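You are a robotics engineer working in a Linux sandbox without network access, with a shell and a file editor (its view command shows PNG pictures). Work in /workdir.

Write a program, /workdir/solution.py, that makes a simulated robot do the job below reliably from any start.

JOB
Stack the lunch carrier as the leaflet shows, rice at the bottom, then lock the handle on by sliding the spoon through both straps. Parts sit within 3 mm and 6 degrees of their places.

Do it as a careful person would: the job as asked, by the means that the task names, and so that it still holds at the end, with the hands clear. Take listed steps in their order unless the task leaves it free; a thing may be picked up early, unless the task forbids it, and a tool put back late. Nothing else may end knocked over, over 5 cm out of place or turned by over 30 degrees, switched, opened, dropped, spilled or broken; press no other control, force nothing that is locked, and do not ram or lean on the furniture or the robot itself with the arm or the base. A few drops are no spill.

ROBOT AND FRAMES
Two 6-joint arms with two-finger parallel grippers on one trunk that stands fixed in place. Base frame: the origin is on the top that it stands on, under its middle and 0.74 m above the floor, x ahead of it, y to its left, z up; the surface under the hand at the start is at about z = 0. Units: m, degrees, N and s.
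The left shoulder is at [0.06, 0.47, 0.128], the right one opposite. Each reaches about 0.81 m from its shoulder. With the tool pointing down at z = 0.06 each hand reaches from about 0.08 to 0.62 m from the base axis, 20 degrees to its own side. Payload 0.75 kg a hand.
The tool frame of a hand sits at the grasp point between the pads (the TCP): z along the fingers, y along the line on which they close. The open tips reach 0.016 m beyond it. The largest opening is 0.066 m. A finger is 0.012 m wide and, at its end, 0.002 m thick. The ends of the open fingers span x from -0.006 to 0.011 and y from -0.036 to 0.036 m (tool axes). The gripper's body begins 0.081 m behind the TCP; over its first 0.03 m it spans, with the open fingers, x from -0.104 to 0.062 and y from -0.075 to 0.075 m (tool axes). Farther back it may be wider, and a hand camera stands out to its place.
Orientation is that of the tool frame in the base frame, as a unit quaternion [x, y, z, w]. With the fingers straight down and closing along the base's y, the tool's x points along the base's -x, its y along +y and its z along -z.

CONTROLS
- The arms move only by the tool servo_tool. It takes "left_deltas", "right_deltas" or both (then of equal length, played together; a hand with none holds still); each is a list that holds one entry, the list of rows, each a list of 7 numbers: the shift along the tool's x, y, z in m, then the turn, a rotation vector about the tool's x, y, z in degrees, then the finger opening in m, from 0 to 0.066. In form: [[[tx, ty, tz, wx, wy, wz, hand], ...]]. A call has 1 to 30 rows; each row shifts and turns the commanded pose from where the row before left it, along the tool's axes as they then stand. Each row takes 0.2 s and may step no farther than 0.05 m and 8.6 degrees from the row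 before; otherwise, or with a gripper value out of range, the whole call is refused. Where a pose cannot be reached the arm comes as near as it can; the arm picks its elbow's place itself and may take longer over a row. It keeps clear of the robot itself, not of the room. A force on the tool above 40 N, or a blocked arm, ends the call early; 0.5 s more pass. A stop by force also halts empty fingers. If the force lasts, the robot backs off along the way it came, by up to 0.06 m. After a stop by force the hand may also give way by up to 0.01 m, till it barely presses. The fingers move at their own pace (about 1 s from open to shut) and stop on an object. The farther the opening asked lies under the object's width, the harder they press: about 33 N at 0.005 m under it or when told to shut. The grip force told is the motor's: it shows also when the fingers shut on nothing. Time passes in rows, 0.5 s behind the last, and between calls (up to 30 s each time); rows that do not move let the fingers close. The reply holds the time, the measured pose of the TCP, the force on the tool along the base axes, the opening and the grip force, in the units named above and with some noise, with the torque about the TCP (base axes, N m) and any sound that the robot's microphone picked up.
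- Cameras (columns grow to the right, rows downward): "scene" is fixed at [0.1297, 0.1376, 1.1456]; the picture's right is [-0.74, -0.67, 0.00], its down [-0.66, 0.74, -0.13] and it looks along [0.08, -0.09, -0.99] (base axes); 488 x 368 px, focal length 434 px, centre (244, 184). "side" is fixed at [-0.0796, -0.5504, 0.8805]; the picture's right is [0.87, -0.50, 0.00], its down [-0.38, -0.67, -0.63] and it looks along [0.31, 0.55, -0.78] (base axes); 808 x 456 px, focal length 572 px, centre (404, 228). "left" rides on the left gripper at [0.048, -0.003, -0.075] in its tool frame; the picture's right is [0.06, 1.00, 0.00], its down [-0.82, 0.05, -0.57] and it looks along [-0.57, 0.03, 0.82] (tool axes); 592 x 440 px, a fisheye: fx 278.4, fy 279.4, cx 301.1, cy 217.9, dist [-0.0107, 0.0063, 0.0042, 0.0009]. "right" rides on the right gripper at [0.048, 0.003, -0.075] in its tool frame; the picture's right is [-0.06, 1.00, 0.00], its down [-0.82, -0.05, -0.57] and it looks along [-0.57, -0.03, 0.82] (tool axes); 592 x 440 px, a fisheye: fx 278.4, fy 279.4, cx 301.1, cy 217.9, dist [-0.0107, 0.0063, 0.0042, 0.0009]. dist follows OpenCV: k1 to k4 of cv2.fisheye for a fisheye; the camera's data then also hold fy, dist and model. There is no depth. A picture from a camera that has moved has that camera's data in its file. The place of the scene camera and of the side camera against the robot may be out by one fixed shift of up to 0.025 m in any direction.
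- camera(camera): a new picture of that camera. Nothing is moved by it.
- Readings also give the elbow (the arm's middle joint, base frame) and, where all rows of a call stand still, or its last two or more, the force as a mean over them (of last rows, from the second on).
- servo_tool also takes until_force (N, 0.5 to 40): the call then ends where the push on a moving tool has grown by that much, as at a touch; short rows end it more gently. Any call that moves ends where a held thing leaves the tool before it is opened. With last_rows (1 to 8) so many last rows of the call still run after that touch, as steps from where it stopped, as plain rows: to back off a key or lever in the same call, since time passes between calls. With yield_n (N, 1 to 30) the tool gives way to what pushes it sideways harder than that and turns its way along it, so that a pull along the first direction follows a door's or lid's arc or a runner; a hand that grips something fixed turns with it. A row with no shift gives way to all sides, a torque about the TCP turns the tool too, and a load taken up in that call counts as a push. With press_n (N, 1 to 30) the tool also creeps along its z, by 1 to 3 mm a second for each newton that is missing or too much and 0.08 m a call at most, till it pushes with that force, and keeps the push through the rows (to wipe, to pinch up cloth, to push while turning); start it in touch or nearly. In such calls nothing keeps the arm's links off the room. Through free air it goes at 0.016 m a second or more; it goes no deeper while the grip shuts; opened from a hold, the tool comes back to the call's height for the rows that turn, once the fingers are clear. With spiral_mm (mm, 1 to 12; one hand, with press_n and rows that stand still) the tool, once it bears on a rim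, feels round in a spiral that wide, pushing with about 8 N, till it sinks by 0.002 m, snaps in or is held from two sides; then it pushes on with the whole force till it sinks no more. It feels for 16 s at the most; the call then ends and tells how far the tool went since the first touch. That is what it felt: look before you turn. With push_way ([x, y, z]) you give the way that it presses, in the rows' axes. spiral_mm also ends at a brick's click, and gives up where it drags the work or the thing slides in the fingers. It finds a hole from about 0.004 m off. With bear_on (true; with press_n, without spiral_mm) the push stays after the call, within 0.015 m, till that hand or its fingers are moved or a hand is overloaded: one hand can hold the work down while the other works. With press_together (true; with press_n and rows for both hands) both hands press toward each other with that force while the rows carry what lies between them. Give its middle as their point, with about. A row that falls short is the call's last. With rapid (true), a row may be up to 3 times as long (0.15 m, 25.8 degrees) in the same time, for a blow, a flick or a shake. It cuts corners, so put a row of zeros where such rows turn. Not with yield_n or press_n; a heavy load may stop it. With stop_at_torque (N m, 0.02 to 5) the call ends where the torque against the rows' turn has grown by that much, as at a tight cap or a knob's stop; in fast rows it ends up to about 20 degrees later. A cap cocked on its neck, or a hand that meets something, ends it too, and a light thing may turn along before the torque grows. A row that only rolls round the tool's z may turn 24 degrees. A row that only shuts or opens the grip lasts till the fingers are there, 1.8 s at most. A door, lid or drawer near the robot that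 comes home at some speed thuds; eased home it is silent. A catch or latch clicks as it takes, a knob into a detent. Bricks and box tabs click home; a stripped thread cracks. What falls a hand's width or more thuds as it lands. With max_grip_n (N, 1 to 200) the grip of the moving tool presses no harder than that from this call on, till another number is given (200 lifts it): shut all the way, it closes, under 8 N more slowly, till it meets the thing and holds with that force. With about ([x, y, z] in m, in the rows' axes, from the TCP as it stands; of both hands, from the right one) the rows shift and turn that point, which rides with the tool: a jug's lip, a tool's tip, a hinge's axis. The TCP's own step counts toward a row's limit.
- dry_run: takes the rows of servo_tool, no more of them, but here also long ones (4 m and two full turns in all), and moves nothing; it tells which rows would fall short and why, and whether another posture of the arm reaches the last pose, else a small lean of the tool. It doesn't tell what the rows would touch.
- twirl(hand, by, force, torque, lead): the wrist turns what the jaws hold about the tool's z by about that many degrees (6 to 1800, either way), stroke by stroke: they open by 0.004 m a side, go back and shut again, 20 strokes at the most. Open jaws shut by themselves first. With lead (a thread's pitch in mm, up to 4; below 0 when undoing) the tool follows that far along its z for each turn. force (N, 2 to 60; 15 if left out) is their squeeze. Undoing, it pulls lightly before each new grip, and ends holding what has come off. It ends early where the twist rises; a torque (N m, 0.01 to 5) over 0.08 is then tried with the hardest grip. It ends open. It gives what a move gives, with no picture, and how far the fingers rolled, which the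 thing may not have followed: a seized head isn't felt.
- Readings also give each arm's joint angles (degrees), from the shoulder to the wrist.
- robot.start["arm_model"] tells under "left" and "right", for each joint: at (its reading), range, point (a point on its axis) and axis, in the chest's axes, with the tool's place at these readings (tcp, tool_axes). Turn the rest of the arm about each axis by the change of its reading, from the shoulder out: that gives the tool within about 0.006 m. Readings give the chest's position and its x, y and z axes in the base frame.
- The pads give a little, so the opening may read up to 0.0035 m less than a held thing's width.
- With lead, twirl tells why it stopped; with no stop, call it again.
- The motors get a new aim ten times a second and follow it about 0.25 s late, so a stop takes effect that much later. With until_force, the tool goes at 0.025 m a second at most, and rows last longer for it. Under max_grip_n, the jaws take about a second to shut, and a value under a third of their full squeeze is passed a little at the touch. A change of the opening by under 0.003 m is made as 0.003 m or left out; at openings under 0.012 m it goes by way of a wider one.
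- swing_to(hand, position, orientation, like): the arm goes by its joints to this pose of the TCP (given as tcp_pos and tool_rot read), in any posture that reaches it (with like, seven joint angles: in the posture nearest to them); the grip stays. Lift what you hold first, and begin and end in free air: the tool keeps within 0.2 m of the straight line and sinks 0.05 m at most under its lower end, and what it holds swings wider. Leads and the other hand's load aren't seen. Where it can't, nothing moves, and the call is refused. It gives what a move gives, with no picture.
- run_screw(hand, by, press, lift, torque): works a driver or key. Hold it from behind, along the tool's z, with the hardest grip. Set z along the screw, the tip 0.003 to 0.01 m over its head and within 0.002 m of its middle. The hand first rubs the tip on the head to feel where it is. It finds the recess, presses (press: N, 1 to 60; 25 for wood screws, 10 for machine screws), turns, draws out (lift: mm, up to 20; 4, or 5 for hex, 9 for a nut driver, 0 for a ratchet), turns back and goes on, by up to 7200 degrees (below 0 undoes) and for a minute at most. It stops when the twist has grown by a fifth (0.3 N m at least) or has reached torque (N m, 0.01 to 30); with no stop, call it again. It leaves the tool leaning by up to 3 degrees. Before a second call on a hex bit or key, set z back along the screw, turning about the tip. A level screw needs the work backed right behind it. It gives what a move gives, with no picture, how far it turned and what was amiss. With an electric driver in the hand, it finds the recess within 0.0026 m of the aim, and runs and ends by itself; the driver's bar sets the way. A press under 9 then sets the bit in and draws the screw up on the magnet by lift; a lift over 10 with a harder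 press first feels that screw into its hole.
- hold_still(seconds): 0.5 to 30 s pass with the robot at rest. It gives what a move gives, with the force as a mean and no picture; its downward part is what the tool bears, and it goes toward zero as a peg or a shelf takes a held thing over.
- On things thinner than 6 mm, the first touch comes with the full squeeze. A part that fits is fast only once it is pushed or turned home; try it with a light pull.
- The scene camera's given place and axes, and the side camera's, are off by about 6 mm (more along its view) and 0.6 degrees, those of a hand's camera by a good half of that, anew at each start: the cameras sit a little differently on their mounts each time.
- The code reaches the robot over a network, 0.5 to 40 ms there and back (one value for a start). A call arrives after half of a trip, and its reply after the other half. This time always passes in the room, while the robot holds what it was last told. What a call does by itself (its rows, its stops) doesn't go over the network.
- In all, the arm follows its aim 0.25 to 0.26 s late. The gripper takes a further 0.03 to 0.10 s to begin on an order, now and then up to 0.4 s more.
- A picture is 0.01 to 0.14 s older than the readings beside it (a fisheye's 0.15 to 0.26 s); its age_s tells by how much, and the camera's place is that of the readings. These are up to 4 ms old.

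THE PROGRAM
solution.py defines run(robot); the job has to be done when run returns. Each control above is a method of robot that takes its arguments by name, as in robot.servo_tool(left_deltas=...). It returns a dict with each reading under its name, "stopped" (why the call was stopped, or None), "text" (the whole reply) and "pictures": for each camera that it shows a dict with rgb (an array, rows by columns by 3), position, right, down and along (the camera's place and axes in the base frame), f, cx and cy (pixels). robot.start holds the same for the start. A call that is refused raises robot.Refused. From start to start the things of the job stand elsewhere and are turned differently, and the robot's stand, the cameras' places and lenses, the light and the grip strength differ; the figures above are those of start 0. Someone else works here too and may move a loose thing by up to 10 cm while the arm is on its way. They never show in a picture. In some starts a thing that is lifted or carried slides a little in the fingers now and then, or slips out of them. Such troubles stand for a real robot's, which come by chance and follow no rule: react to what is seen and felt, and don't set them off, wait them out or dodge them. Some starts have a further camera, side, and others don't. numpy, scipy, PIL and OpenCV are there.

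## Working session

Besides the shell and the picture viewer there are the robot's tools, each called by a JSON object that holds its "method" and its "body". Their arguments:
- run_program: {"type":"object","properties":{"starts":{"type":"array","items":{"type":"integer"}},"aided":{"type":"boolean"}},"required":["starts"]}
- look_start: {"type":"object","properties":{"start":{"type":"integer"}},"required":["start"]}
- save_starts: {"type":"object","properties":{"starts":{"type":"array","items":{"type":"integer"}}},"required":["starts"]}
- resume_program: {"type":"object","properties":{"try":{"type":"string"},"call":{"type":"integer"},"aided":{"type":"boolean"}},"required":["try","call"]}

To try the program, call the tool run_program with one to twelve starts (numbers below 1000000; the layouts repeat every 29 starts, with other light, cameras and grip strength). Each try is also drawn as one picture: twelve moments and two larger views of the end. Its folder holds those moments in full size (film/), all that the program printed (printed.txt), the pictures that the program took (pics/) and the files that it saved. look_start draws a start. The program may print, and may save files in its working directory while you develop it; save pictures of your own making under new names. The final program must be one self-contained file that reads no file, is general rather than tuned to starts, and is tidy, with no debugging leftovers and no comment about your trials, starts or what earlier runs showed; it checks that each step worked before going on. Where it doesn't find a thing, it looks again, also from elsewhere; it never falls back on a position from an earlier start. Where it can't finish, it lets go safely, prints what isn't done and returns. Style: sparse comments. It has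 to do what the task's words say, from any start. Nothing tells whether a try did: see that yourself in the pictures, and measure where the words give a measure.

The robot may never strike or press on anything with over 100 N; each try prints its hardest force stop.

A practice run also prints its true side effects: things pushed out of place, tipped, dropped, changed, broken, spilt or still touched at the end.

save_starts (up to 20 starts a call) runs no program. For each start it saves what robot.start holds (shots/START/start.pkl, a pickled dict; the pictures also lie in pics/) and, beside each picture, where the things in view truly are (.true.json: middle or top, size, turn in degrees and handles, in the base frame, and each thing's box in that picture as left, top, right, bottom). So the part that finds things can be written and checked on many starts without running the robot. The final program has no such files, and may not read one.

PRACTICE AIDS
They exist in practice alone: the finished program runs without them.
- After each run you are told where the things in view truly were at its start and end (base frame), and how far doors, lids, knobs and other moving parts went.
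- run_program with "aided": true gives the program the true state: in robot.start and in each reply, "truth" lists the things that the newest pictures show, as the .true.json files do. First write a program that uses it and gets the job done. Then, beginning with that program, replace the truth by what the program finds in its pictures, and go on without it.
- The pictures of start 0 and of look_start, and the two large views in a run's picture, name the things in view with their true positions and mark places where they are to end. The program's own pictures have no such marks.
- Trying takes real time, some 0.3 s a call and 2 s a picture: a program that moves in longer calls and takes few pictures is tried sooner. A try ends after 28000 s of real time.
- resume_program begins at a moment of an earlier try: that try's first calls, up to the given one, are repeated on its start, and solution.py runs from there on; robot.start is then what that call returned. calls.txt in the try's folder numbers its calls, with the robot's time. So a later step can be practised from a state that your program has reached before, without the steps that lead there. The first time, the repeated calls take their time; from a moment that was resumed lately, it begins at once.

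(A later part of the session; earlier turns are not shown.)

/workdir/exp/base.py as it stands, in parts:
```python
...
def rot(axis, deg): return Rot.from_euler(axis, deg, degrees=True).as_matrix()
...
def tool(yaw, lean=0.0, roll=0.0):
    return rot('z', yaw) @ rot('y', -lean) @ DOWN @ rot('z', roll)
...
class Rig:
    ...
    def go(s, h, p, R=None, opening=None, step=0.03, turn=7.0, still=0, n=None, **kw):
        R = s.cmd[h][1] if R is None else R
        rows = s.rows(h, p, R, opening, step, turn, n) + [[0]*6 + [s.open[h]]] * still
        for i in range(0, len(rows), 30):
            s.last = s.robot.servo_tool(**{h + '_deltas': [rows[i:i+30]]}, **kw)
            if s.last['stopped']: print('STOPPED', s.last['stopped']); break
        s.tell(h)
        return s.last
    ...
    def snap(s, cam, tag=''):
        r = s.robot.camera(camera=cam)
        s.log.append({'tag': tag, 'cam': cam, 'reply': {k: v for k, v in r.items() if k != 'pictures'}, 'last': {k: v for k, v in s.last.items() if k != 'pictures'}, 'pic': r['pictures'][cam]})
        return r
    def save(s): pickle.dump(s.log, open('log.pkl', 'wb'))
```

```bash
cd /workdir; ls runs/003_start4 runs/003_start4/pics | head -70; head -c 3000 runs/003_start4/printed.txt; head -5 runs/003_start4/calls.txt
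```

```text
runs/003_start4:
calls.txt
film
film.png
log.pkl
pics
printed.txt
solution.py

runs/003_start4/pics:
000_left.json
000_left.png
000_right.json
000_right.png
000_scene.json
000_scene.png
000_side.json
000_side.png
005_left.json
005_left.png
009_left.json
009_left.png
011_left.json
011_left.png
013_left.json
013_left.png
017_left.json
017_left.png
019_left.json
019_left.png
023_right.json
023_right.png
025_right.json
025_right.png
027_right.json
027_right.png
031_right.json
031_right.png
035_right.json
035_right.png
037_right.json
037_right.png
041_right.json
041_right.png
042_side.json
042_side.png
043_scene.json
043_scene.png
[ 53.5375  27.3127   0.      45.0549  -0.0921 108.7099  53.165 ] [53.5, 27.4, 0.0, 45.0, 0.0, 108.7, 53.2]
[ 0.1347 -3.878   0.     90.046  -0.1123 94.6346  0.241 ] [0.1, -3.8, 0.0, 90.0, -0.1, 94.7, 0.2]
l t=0.7 cmd [0.3414 0.0897 0.2582] err [ 0.2 -0.2 -1.1] [-0.1  0.   0. ] F [1.3, -1.8, 2.0] op 0.066 0.1 q [53.5, 27.4, 0.0, 45.2, 0.0, 108.5, 53.2]
time_s: 0.7
left_tcp_pos: [0.3416, 0.0895, 0.2571]
left_tool_rot: [0.003, 1.0, 0.007, -0.005]
left_wrist_force: [1.3, -1.8, 2.0]
left_mean force: [2.34, -2.92, 2.31]
left_ft_torque: [0.06, 0.03, -0.02]
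left_opening: 0.066
left_finger_force: 0.1
left_joint angles: [53.5, 27.4, 0.0, 45.2, 0.0, 108.5, 53.2]
left_elbow: [0.1732, 0.3169, 0.3669]
right_tcp_pos: [0.3961, -0.4699, 0.2517]
right_tool_rot: [0.001, 1.0, -0.002, -0.007]
right_wrist_force: [1.6, 0.3, 0.8]
right_mean force: [0.82, -0.1, 0.67]
right_ft_torque: [0.04, 0.07, -0.03]
right_opening: 0.066
right_finger_force: 0.0
right_joint angles: [0.1, -3.8, 0.0, 90.0, -0.2, 94.7, 0.2]
right_elbow: [0.0998, -0.4701, 0.431]
left joints allow a turn about the tool's z of: [220.0, -120.0]
chest position: [0.0001, 0.0, 0.128]
chest axes: [[1.0, 0.0, 0.0], [0.0, 1.0, 0.0], [0.0, 0.0, 1.0]]
dict_keys(['stopped', 'text', 'time_s', 'left_tcp_pos', 'left_tool_rot', 'left_wrist_force', 'left_mean force', 'left_ft_torque', 'left_opening', 'left_finger_force', 'left_joint angles', 'left_elbow', 'right_tcp_pos', 'right_tool_rot', 'right_wrist_force', 'right_mean force', 'right_ft_torque', 'right_opening', 'right_finger_force', 'right_joint angles', 'right_elbow', "left joints allow a turn about the tool's z of", 'chest position', 'chest axes', 'truth', 'pictures'])
l t=1.4 cmd [0.3414 0.0897 0.2582] err [ 0.2 -0.2 -1.1] [-0.1  0.   0. ] F [1.6, -2.8, 1.1] op 0.066 0.0 q [53.5, 27.4, 0.0, 45.2, 0.0, 108.5, 53.2]
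l t=2.1 cmd [0.3414 0.0897 0.2582] err [ 0.2 -0.2 -1.1] [-0.1  0.   0. ] F [2.0, -2.1, 1.1] op 0.066 0.1 q [53.5, 27.4, 0.0, 45.2, 0.0, 108.5, 53.2]
l t=3.1 cmd [0.341 0.12  0.3  ] err [ 1.1 -2.1 -3. ] [0.2 0.6 0.4] F [2.7, -4.3, 3.8] op 0.066 0.2 q [54.7, 18.0, 0.0, 52.7, -8.0, 104.0, 52.7]
taken
dict_keys(['stopped', 'text', 'taken', 'truth', 'pictures'])
l t=4.5 cmd [0.4 0.2 0.3] err [ 1.3 -2.9 -3.5] [0.1 0.7 0.1] F [4.5, -4.6, 3.1] op 0.066 0.1 q [43.1, 9.9, 0.0, 65.3, -9.8, 94.3, 41.5]
l t=6.2 cmd [0.47 0.15 0.21] err [-3.1  1.5 -0.2] [-0.2  0.3  0.2] F [-5.0, 4.1, -2.1] op 0.066 0.0 q [40.9, 23.1, 0.0, 62.5, -7.4, 81.5, 31.3]
l t=7.7 cmd [0.5  0.06 0.12] err [-1.7  2.3  2.1] [-0.   0.3  0.4] F [-6.5, 6.4, -1.7] op 0.066 0.1 q [44.9, 44.5, 0.0, 42.7, -6.2, 79.5, 25.6]
l t=9.2 cmd [0.5  0.19 0.13] err [ 1.2 -1.2 -9. ] [0.1 1.2 0.2] F [5.0, -3.2, 0.0] op 0.066 0.0 q [35.6, 26.9, 0.0, 73.4, -8.7, 68.8, 38.1]
l t=10.5 cmd [0.44 0.26 0.2 ] err [ 2.7 -2.7 -7.9] [-0.1  0.6  0.2] F [4.4, -2.6, 1.6] op 0.066 0.0 q [28.9, 15.9, 0.0, 75.7, 0.4, 88.9, 29.0]
l t=11.8 cmd [0.46  0.255 0.11 ] err [-1.1 -2.3  6.1] [-0.7 -0.2  0. ] F [1.3, 0.4, 1.5] op 0.066 0.0 q [281 0.7 s servo_tool
2 1.4 s servo_tool
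3 2.1 s servo_tool
4 3.1 s servo_tool
5 3.1 s camera
```

```bash
cd /workdir; cat > mont.py <<'E'
import sys,cv2,numpy as np
def mont(files,out,cols=2,scale=1.5,crop=None):
    ims=[]
    for f in files:
        im=cv2.imread(f) if isinstance(f,str) else f
        if crop: im=im[crop[1]:crop[3],crop[0]:crop[2]]
        im=cv2.resize(im,None,fx=scale,fy=scale,interpolation=cv2.INTER_CUBIC if scale>1 else cv2.INTER_AREA)
        if isinstance(f,str): cv2.putText(im,f.split('/')[-1][:-4],(4,16),0,0.5,(0,255,255),1)
        ims.append(im)
    h=max(i.shape[0] for i in ims);w=max(i.shape[1] for i in ims)
    ims=[cv2.copyMakeBorder(i,0,h-i.shape[0],0,w-i.shape[1],0) for i in ims]
    while len(ims)%cols: ims.append(np.zeros_like(ims[0]))
    cv2.imwrite(out,np.vstack([np.hstack(ims[i:i+cols]) for i in range(0,len(ims),cols)]))
if __name__=='__main__':
    import glob
    d=sys.argv[1];cols=int(sys.argv[2]);sc=float(sys.argv[3])
    mont([glob.glob(f'{d}/pics/{int(n):03d}_*.png')[0] for n in sys.argv[4:]],'v/m.png',cols,sc)
E
python3 - <<'E'
from mont import *
d='runs/003_start4/pics/'
mont([cv2.imread(d+f)[::-1,::-1] for f in ['011_left.png','013_left.png']],'v/a.png',2,1.6)
mont([d+f for f in ['017_left.png','023_right.png','025_right.png','027_right.png']],'v/b.png',2,1.5)
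mont([d+f for f in ['031_right.png','035_right.png','037_right.png','041_right.png']],'v/c.png',2,1.5)
E
```

```text
(no output)
```

View /workdir/v/a.png

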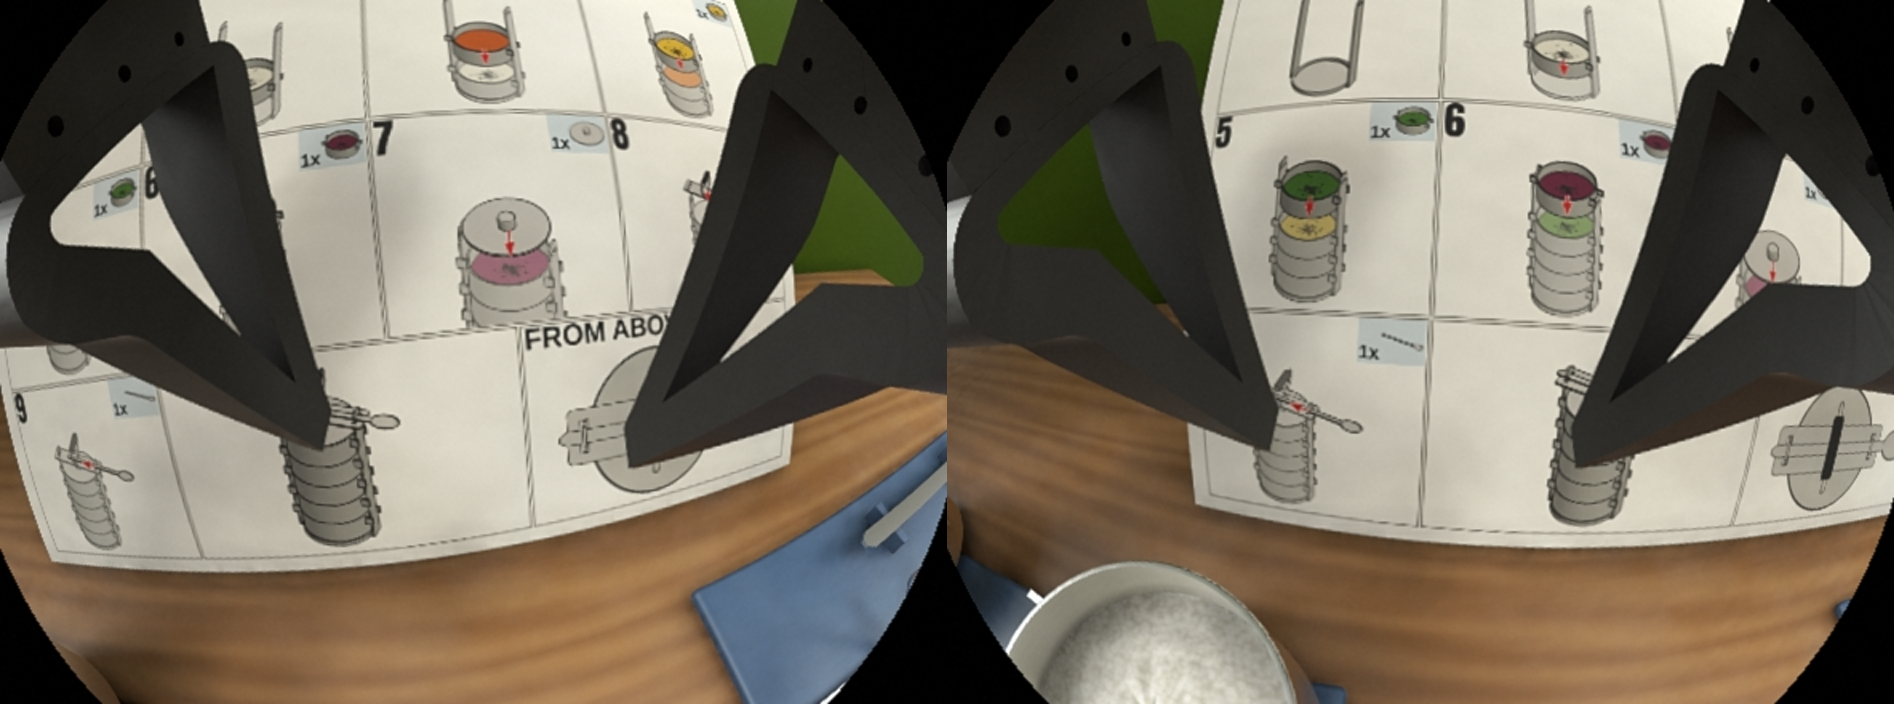

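View /workdir/v/b.png

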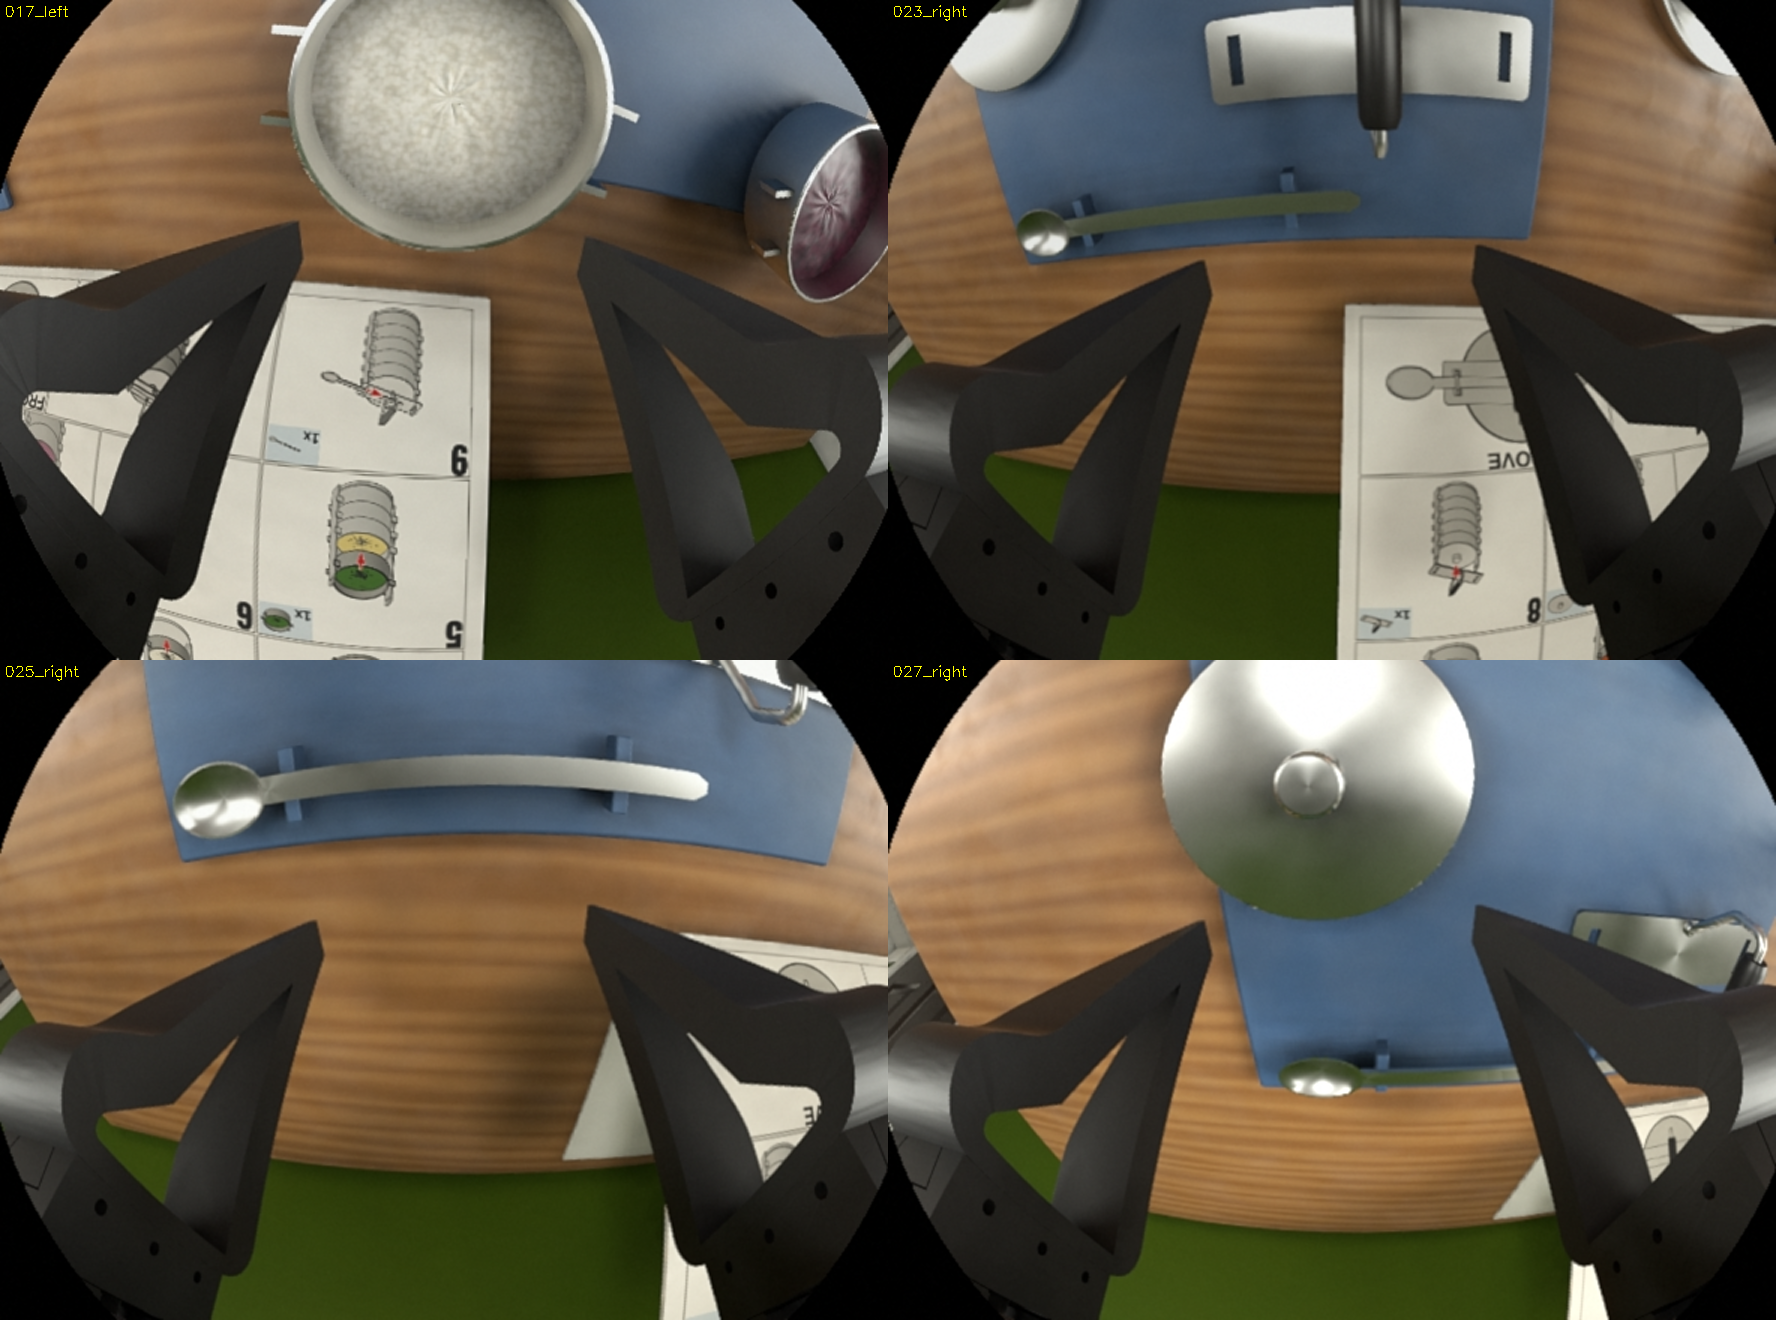

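View /workdir/v/c.png

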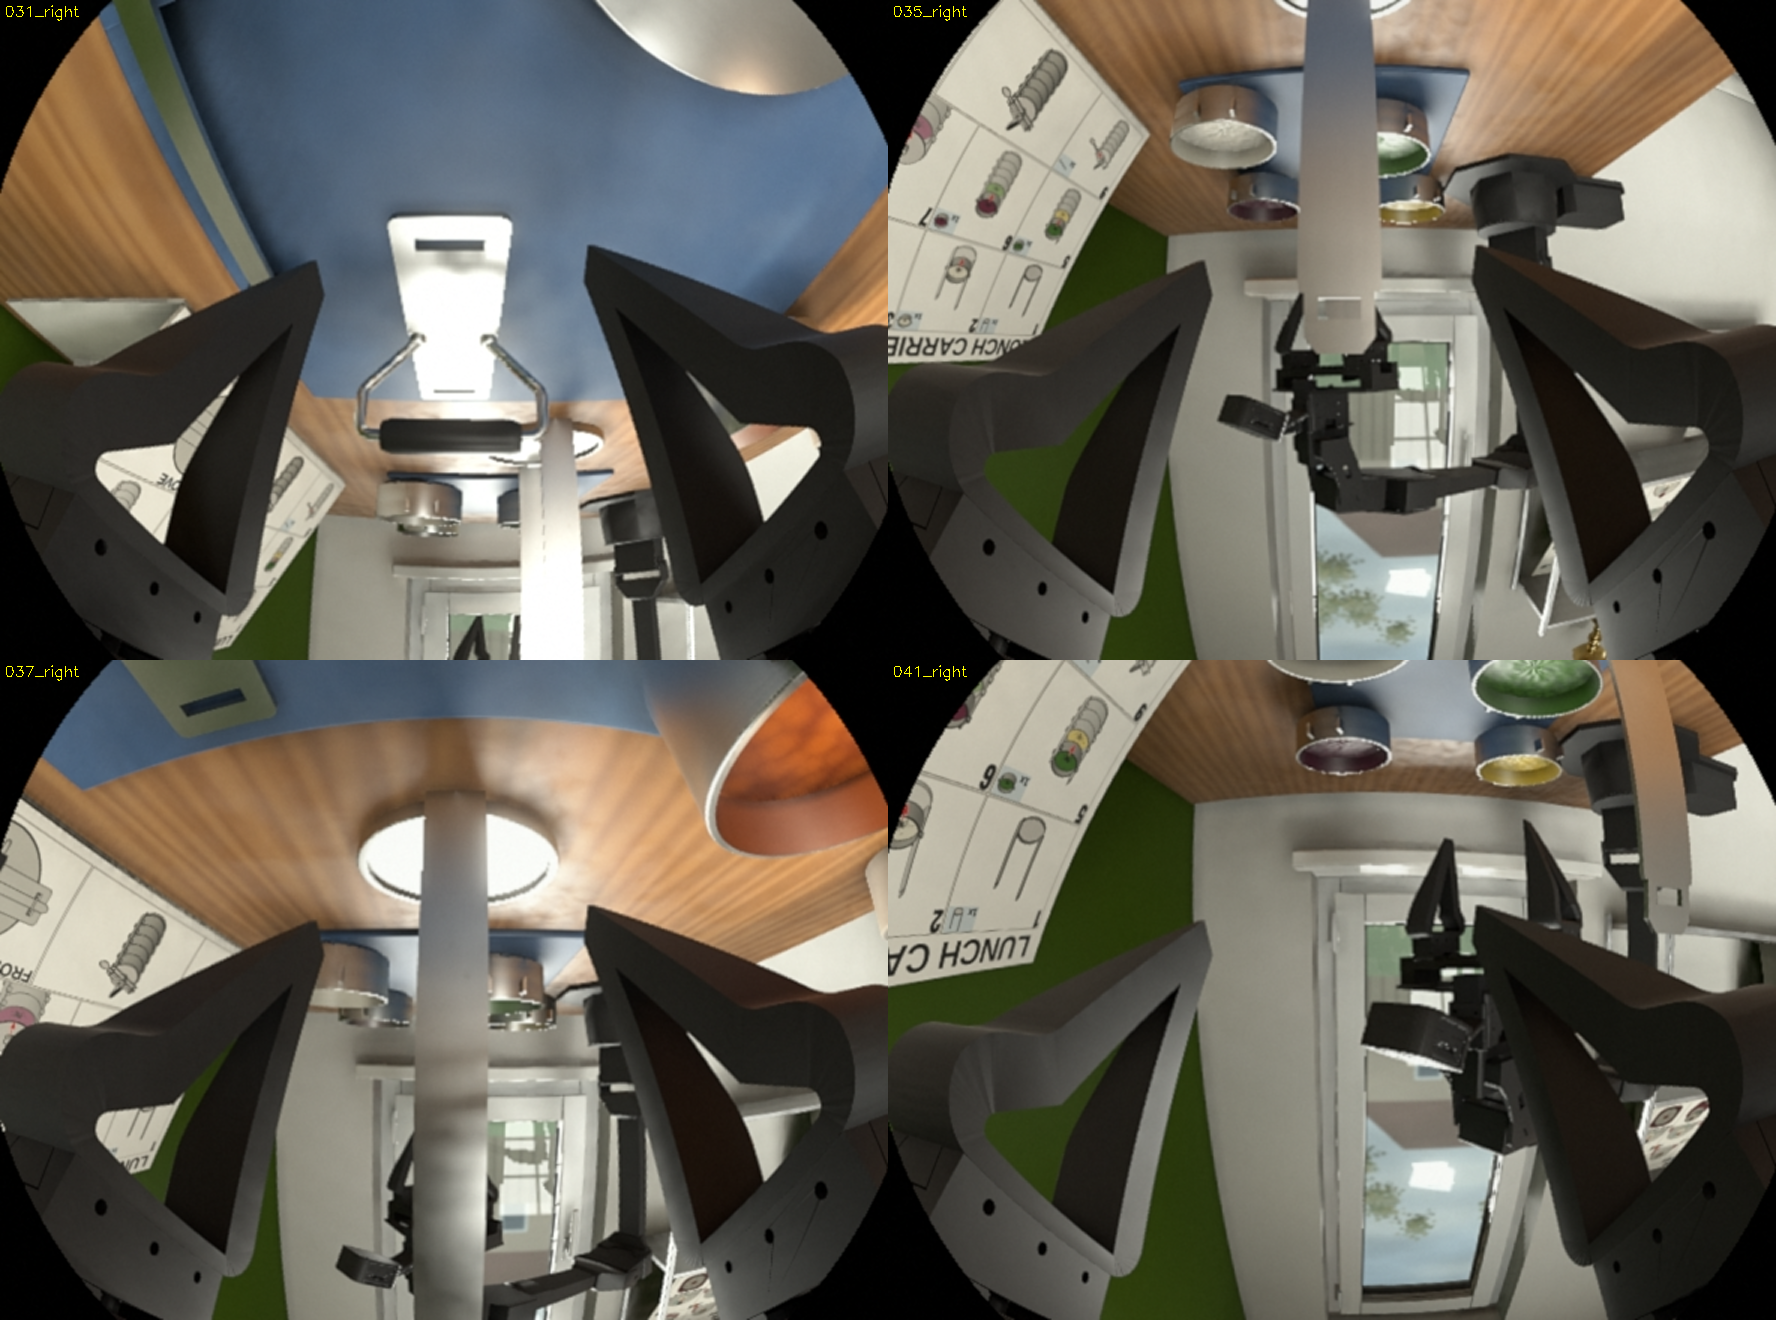

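```bash
cd /workdir; cat > exp/cam.py <<'E'
import numpy as np, cv2, pickle
from scipy.spatial.transform import Rotation as Rot
np.set_printoptions(precision=4, suppress=True, linewidth=200)
class Cam:
    def __init__(s, pic):
        s.rgb = pic['rgb']; s.p = np.array(pic['position'], float)
        s.R = Rot.from_matrix(np.array([pic['right'], pic['down'], pic['along']]).T).as_matrix()
        s.f = np.array([pic['f'], pic.get('fy', pic['f'])]); s.c = np.array([pic['cx'], pic['cy']]); s.k = pic.get('dist') if pic.get('model') == 'fisheye' else None
    def px(s, P, R=None, p=None):
        X = (np.asarray(P) - (s.p if p is None else p)) @ (s.R if R is None else R)
        if s.k is None: return X[..., :2] / X[..., 2:] * s.f + s.c
        r = np.hypot(X[..., 0], X[..., 1]) + 1e-12; t = np.arctan2(r, X[..., 2]); t2 = t*t
        td = t * (1 + t2*(s.k[0] + t2*(s.k[1] + t2*(s.k[2] + t2*s.k[3]))))
        return X[..., :2] * (td / r)[..., None] * s.f + s.c
    def ray(s, uv):
        m = (np.asarray(uv, float) - s.c) / s.f
        if s.k is None: d = np.concatenate([m, np.ones_like(m[..., :1])], -1)
        else:
            td = np.linalg.norm(m, axis=-1) + 1e-12; t = td.copy()
            for _ in range(8):
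                t2 = t*t; t = td / (1 + t2*(s.k[0] + t2*(s.k[1] + t2*(s.k[2] + t2*s.k[3]))))
            d = np.concatenate([m * (np.sin(t) / td)[..., None], np.cos(t)[..., None]], -1)
        return d @ s.R.T
    def plane(s, uv, z):
        d = s.ray(uv); return s.p + d * ((z - s.p[2]) / d[..., 2])[..., None]
def zoom(rgb, box, k, grid=10):
    x0, y0, x1, y1 = box
    im = cv2.resize(np.ascontiguousarray(rgb[y0:y1, x0:x1, ::-1]), None, fx=k, fy=k, interpolation=cv2.INTER_CUBIC)
    if grid:
        for x in range(-(-x0//grid)*grid, x1, grid):
            X = int((x - x0 + .5)*k); cv2.line(im, (X, 0), (X, 6), (0, 255, 255)); 
            if x % (2*grid) == 0: cv2.putText(im, str(x), (X-12, 18), 0, .4, (0, 255, 255))
        for y in range(-(-y0//grid)*grid, y1, grid):
            Y = int((y - y0 + .5)*k); cv2.line(im, (0, Y), (6, Y), (0, 255, 255))
            if y % (2*grid) == 0: cv2.putText(im, str(y), (8, Y+4), 0, .4, (0, 255, 255))
    return im
E
python3 - <<'E'
exec(open('exp/cam.py').read())
from mont import mont
L=pickle.load(open('runs/003_start4/log.pkl','rb'))
T={l['tag']:Cam(l['pic']) for l in L}
for k,c in T.items(): print(k,c.p)
mont([zoom(T['strap'].rgb,(260,170,350,250),7),zoom(T['hand'].rgb,(470,120,560,200),7),zoom(T['base'].rgb,(230,70,390,180),4),zoom(T['handle2'].rgb,(220,130,380,310),4),zoom(T['beans'].rgb,(150,0,450,180),2),zoom(T['hand'].rgb,(260,0,490,110),3)],'v/a.png',3,1)
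# back-project board corners
c=T['spoon']; print(c.plane([[121,134],[550,136]],0.008))
c=T['handle']; print(c.plane([[95,176],[427,158]],0.008))
c=T['handle2']; print(c.plane([[260,144],[341,144]],0.011))
E
```

```text
top [0.2839 0.1139 0.3622]
leaf [0.4035 0.1594 0.2694]
leaf2 [0.4374 0.0809 0.1812]
leaf3 [0.4383 0.1853 0.1815]
rice [0.4118 0.2504 0.1898]
beans [0.2749 0.2866 0.1833]
handle [ 0.3916 -0.1158  0.2032]
spoon [ 0.4444 -0.2169  0.1659]
lid [ 0.2857 -0.2893  0.1637]
handle2 [ 0.383 -0.275  0.109]
strap [ 0.3073 -0.1119  0.2504]
base [ 0.3075 -0.1296  0.1215]
hand [0.4263 0.009  0.2547]
 [-0.0459  0.0892  1.1341]
[[ 0.4761 -0.3456  0.008 ]
 [ 0.4861 -0.035   0.008 ]]
[[ 0.4701 -0.321   0.008 ]
 [ 0.4749 -0.022   0.008 ]]
[[ 0.405  -0.1815  0.011 ]
 [ 0.3655 -0.1787  0.011 ]]
```

View /workdir/v/a.png

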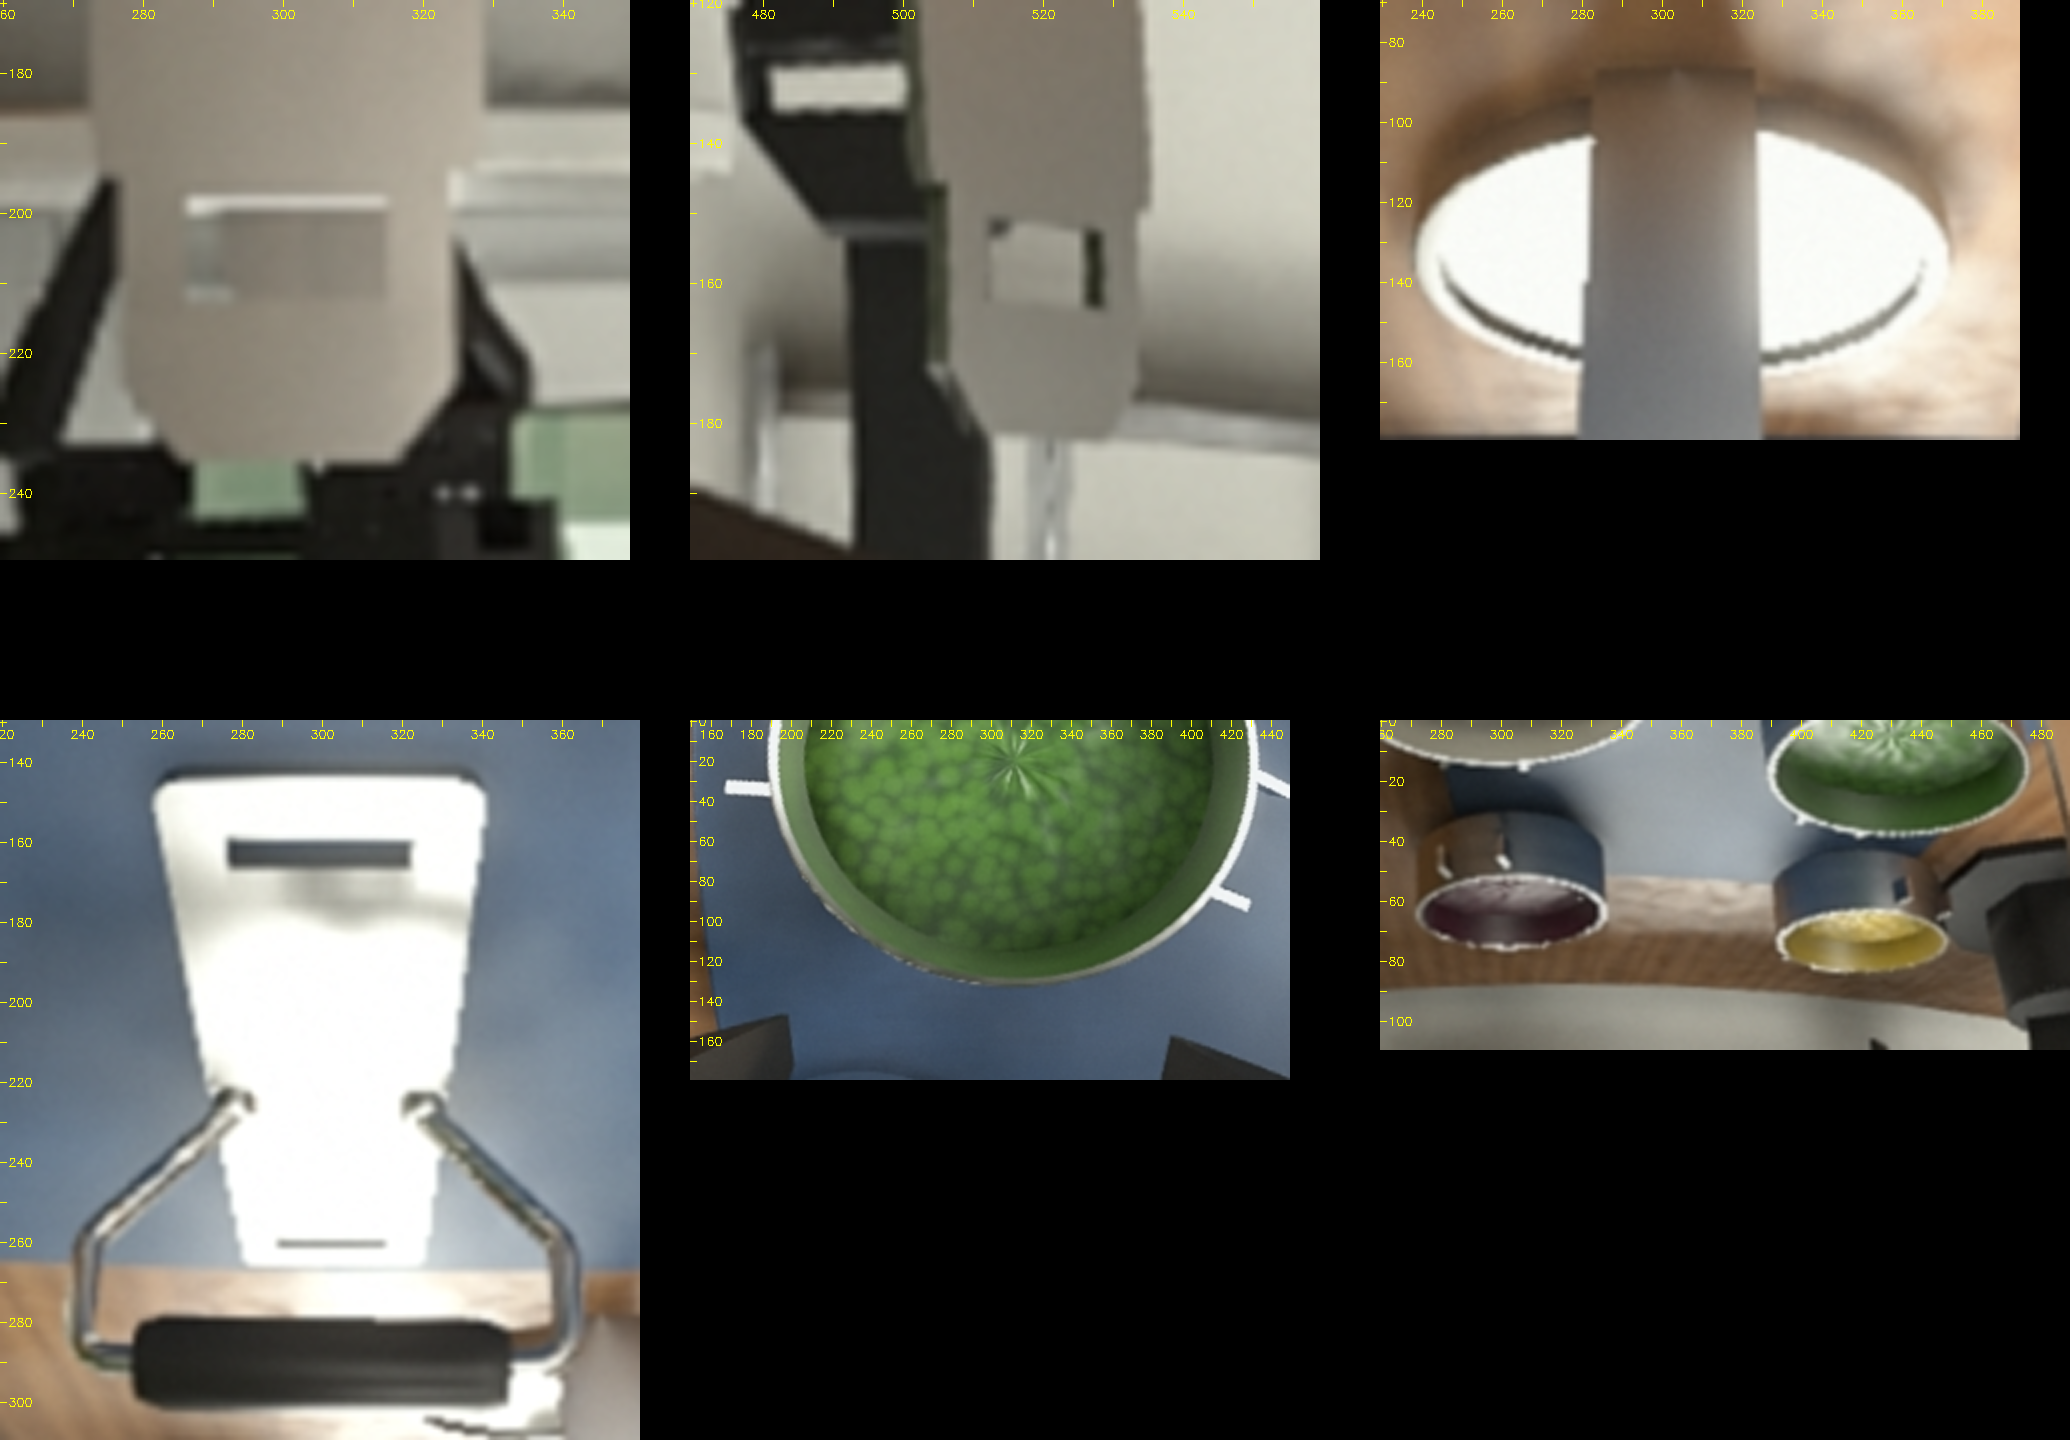

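View /workdir/runs/003_start4/film.png

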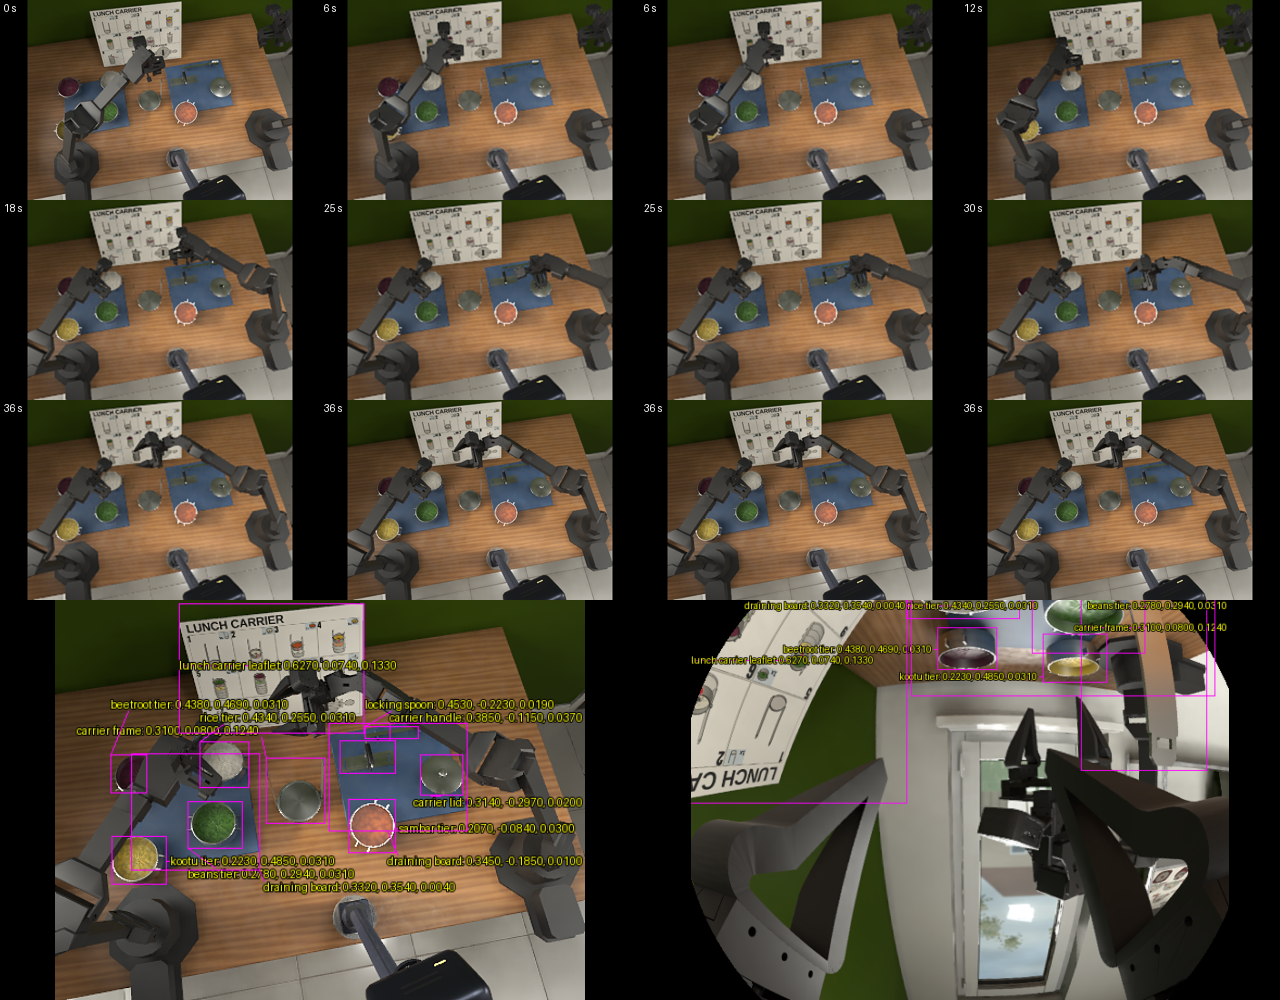

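```bash
cd /workdir; cat > exp/e2.py <<'E'
def thing(r, name):
    for t in r['truth']:
        if t['name'].startswith(name): return t
def tt(g, name):
    r = g.snap('scene'); t = thing(r, name); f = thing(r, 'carrier frame')
    print('   ', name, t['centre'], t['yaw'], t['tilt'], t['foot_top_z'], '| frame', f['centre'], f['yaw'], f['tilt']); return t
def run(robot):
    g = Rig(robot)
    print(type(robot.start['truth']))
    g.go('left', [0.38, 0.2, 0.30], tool(0, 10))
    g.go('left', [0.434, 0.308, 0.16], tool(0, 0))
    g.go('right', [0.44, -0.1, 0.2], tool(20, 20))
    g.go('right', [0.50, -0.06, 0.13], tool(10, 25)); g.snap('right', 'leaf')
    g.go('right', [0.52, -0.06, 0.11], tool(10, 35)); g.snap('right', 'leaf2')
    g.go('right', [0.42, -0.1, 0.2], tool(40, 30))
    # rice: yaw 81, grip on the near side
    a = np.radians(171); p = np.array([0.434 + 0.053*np.cos(a), 0.255 + 0.053*np.sin(a), 0.057])
    R = tool(-99)
    g.go('left', p + [0, 0, 0.08], R, opening=0.03, still=2); g.snap('left', 'pre')
    g.go('right', [0.44, 0.08, 0.12], tool(95, 60), still=1)
    g.go('left', p + [0, 0, 0.02], step=0.02, still=1); g.snap('left', 'pre2'); g.snap('right', 'pre2r')
    g.go('left', p + [0, 0, -0.004], step=0.01, still=1); g.snap('left', 'pre3'); g.snap('right', 'pre3r'); tt(g, 'rice')
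    r = g.go('left', p + [0, 0, -0.004], opening=0.0, still=2); print('truth' in r and thing(r, 'rice')); g.snap('left', 'shut'); g.snap('right', 'shutr'); tt(g, 'rice')
    r = g.go('left', p + [0, 0, 0.06], step=0.015, still=3); print('truth' in r and thing(r, 'rice')); g.snap('left', 'up'); g.snap('right', 'upr'); tt(g, 'rice')
    r = g.go('left', p + [0, 0, 0.16], step=0.02, still=3); g.snap('left', 'up2'); g.snap('right', 'up2r'); tt(g, 'rice')
    g.go('right', [0.44, -0.05, 0.2], tool(95, 50), still=1)
    g.go('left', p + [0, 0, 0.26], step=0.02, still=3); tt(g, 'rice')
    q = np.array([0.257, 0.08, 0.318])
    g.go('left', q, tool(-90), step=0.02, still=3)
    for z in [0.28, 0.275]:
        t = tt(g, 'rice')
        g.go('left', g.cmd['left'][0] + np.array([0.31, 0.08, z]) - t['centre'], rot('z', (90 - t['yaw'] + 90) % 180 - 90) @ g.cmd['left'][1], still=3)
    g.go('right', [0.40, 0.0, 0.24], tool(125, 50), still=1)
    g.snap('left', 'over'); g.snap('right', 'overr')
    for z in [0.26, 0.25, 0.24, 0.22, 0.19, 0.16, 0.12, 0.08, 0.05, 0.035, 0.025]:
        t = tt(g, 'rice')
        d = np.array([0.31, 0.08, z]) - t['centre']; d[2] = max(d[2], -0.04)
        g.go('left', g.cmd['left'][0] + d, rot('z', (90 - t['yaw'] + 90) % 180 - 90) @ g.cmd['left'][1], step=0.01, still=2)
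        if z in (0.24, 0.16, 0.05): g.snap('left', 'down'); g.snap('right', 'downr'); g.snap('side')
    tt(g, 'rice')
    g.go('left', g.cmd['left'][0], opening=0.02, still=2); tt(g, 'rice'); g.snap('left', 'rel')
    g.go('left', g.cmd['left'][0] + [-0.005, 0, 0.05], step=0.01)
    g.go('left', g.cmd['left'][0] + [-0.03, 0, 0.1], step=0.02); tt(g, 'rice')
    g.save()
E
cat exp/base.py exp/e2.py > solution.py
```

```text
(no output)
```

{"method": "run_program", "body": {"starts": [4], "aided": true}}

```text
start 4: the program ran to its end; ended at 59 s after 79 calls; force stops 0; side effects: none; picture: runs/004_start4/film.png
truly, at the start (base frame, m): carrier frame middle [0.31, 0.08, 0.124], turned -90.0 degrees; rice tier middle [0.434, 0.255, 0.031], turned 81.0 degrees; sambar tier middle [0.207, -0.084, 0.03], turned -35.0 degrees; kootu tier middle [0.223, 0.485, 0.031], turned -108.0 degrees; beans tier middle [0.278, 0.294, 0.031], turned -99.0 degrees; beetroot tier middle [0.438, 0.469, 0.031], turned 107.0 degrees; carrier lid middle [0.314, -0.297, 0.02], turned 35.0 degrees; carrier handle middle [0.385, -0.115, 0.037], turned -90.0 degrees; locking spoon middle [0.453, -0.223, 0.019], turned -90.0 degrees; lunch carrier leaflet middle [0.627, 0.074, 0.133], turned -93.0 degrees; draining board middle [0.345, -0.185, 0.01], turned -90.0 degrees; draining board middle [0.332, 0.354, 0.004], turned -90.0 degrees
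truly, at the end (base frame, m): carrier frame middle [0.309, 0.08, 0.124], turned -90.0 degrees; rice tier middle [0.308, 0.079, 0.027], turned 90.0 degrees; sambar tier middle [0.207, -0.084, 0.03], turned -35.0 degrees; kootu tier middle [0.223, 0.485, 0.031], turned -108.0 degrees; beans tier middle [0.278, 0.294, 0.031], turned -99.0 degrees; beetroot tier middle [0.438, 0.469, 0.031], turned 107.0 degrees; carrier lid middle [0.314, -0.297, 0.02], turned 35.0 degrees; carrier handle middle [0.385, -0.115, 0.037], turned -90.0 degrees; locking spoon middle [0.453, -0.223, 0.019], turned -90.0 degrees; lunch carrier leaflet middle [0.627, 0.074, 0.133], turned -93.0 degrees; draining board middle [0.345, -0.185, 0.01], turned -90.0 degrees; draining board middle [0.332, 0.354, 0.004], turned -90.0 degrees
252] err [ 2.  -2.5 -7.3] [0.8 0.3 0. ] F [3.3, -7.5, 0.9] op 0.0034 24.9 q [63.6, 15.9, 0.0, 65.6, -0.1, 99.4, -30.4]
    rice [0.31, 0.081, 0.22] 90.0 4 [0.193, 0.246] | frame [0.31, 0.08, 0.124] -90.0 0
l t=44.5 cmd [0.251 0.084 0.222] err [ 1.5 -1.4 -6.9] [0.8 0.3 0.2] F [2.9, -7.0, -1.1] op 0.0034 25.0 q [63.6, 15.2, 0.0, 72.3, -0.1, 93.4, -30.3]
    rice [0.31, 0.081, 0.19] 90.0 4 [0.164, 0.217] | frame [0.31, 0.08, 0.124] -90.0 0
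l t=46.3 cmd [0.251 0.083 0.192] err [ 1.2  0.  -5.7] [0.7 0.2 0.3] F [3.4, -5.5, -0.5] op 0.0034 25.3 q [63.6, 15.0, 0.0, 78.1, -0.1, 87.6, -30.1]
    rice [0.31, 0.081, 0.162] 89.0 4 [0.135, 0.189] | frame [0.31, 0.08, 0.124] -91.0 0
l t=48.2 cmd [0.251 0.082 0.152] err [1.1 0.7 3. ] [-0.2 -0.1 -0.1] F [0.9, -2.6, -0.6] op 0.0034 25.3 q [63.6, 15.0, 0.0, 84.1, -0.1, 80.7, -29.5]
    rice [0.309, 0.08, 0.131] 89.0 4 [0.103, 0.159] | frame [0.309, 0.08, 0.124] -91.0 0
l t=50.1 cmd [0.252 0.082 0.112] err [0.2 0.7 4.5] [-0.2 -0.2  0.1] F [0.0, 0.0, -1.5] op 0.0034 24.5 q [63.7, 16.7, 0.0, 89.1, -0.1, 74.0, -28.4]
    rice [0.309, 0.08, 0.092] 90.0 4 [0.064, 0.12] | frame [0.309, 0.08, 0.124] -90.0 0
l t=52.0 cmd [0.253 0.082 0.072] err [-0.5 -0.1  5.4] [-0.2 -0.2  0.1] F [0.9, -1.2, 0.5] op 0.0034 25.3 q [63.7, 19.2, 0.0, 93.2, -0.1, 67.3, -28.4]
    rice [0.309, 0.079, 0.053] 89.0 4 [0.025, 0.081] | frame [0.309, 0.08, 0.124] -90.0 0
l t=53.4 cmd [0.254 0.083 0.054] err [-0.8 -2.2  4.7] [-0.3 -0.2 -0.2] F [0.0, -0.6, -0.2] op 0.0034 25.1 q [63.6, 20.9, 0.0, 94.5, 0.0, 64.3, -27.6]
    rice [0.309, 0.078, 0.034] 90.0 4 [0.006, 0.062] | frame [0.309, 0.08, 0.124] -90.0 0
l t=54.5 cmd [0.255 0.085 0.045] err [-1.2 -4.8  9.6] [-0.7 -0.4 -0.1] F [0.0, 0.8, 13.0] op 0.0034 25.4 q [63.6, 21.1, 0.0, 95.1, -0.1, 63.1, -27.6]
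    rice [0.309, 0.078, 0.03] 90.0 3 [0.003, 0.056] | frame [0.309, 0.08, 0.124] -90.0 0
l t=56.0 cmd [0.255 0.085 0.045] err [-0.5 -2.5  5.5] [-0.8 -0.5 -0.1] F [0.3, -1.0, 1.5] op 0.0204 0.0 q [63.4, 21.0, 0.0, 96.1, -0.1, 62.0, -27.8]
    rice [0.308, 0.079, 0.027] 90.0 0 [0.004, 0.049] | frame [0.309, 0.08, 0.124] -90.0 0
l t=57.7 cmd [0.25  0.085 0.095] err [-0.4  3.  -9.1] [ 0.9  0.4 -0.1] F [0.3, -0.2, -2.0] op 0.0204 0.1 q [63.6, 18.2, 0.0, 93.1, -0.1, 69.7, -27.6]
l t=59.4 cmd [0.22  0.085 0.195] err [ -0.7  -0.8 -10.6] [ 0.9  0.2 -0.1] F [0.0, -0.3, -2.6] op 0.0204 0.1 q [67.6, 12.2, 0.0, 82.5, -0.1, 86.3, -23.7]
    rice [0.308, 0.079, 0.027] 90.0 0 [0.004, 0.049] | frame [0.309, 0.08, 0.124] -90.0 0
```

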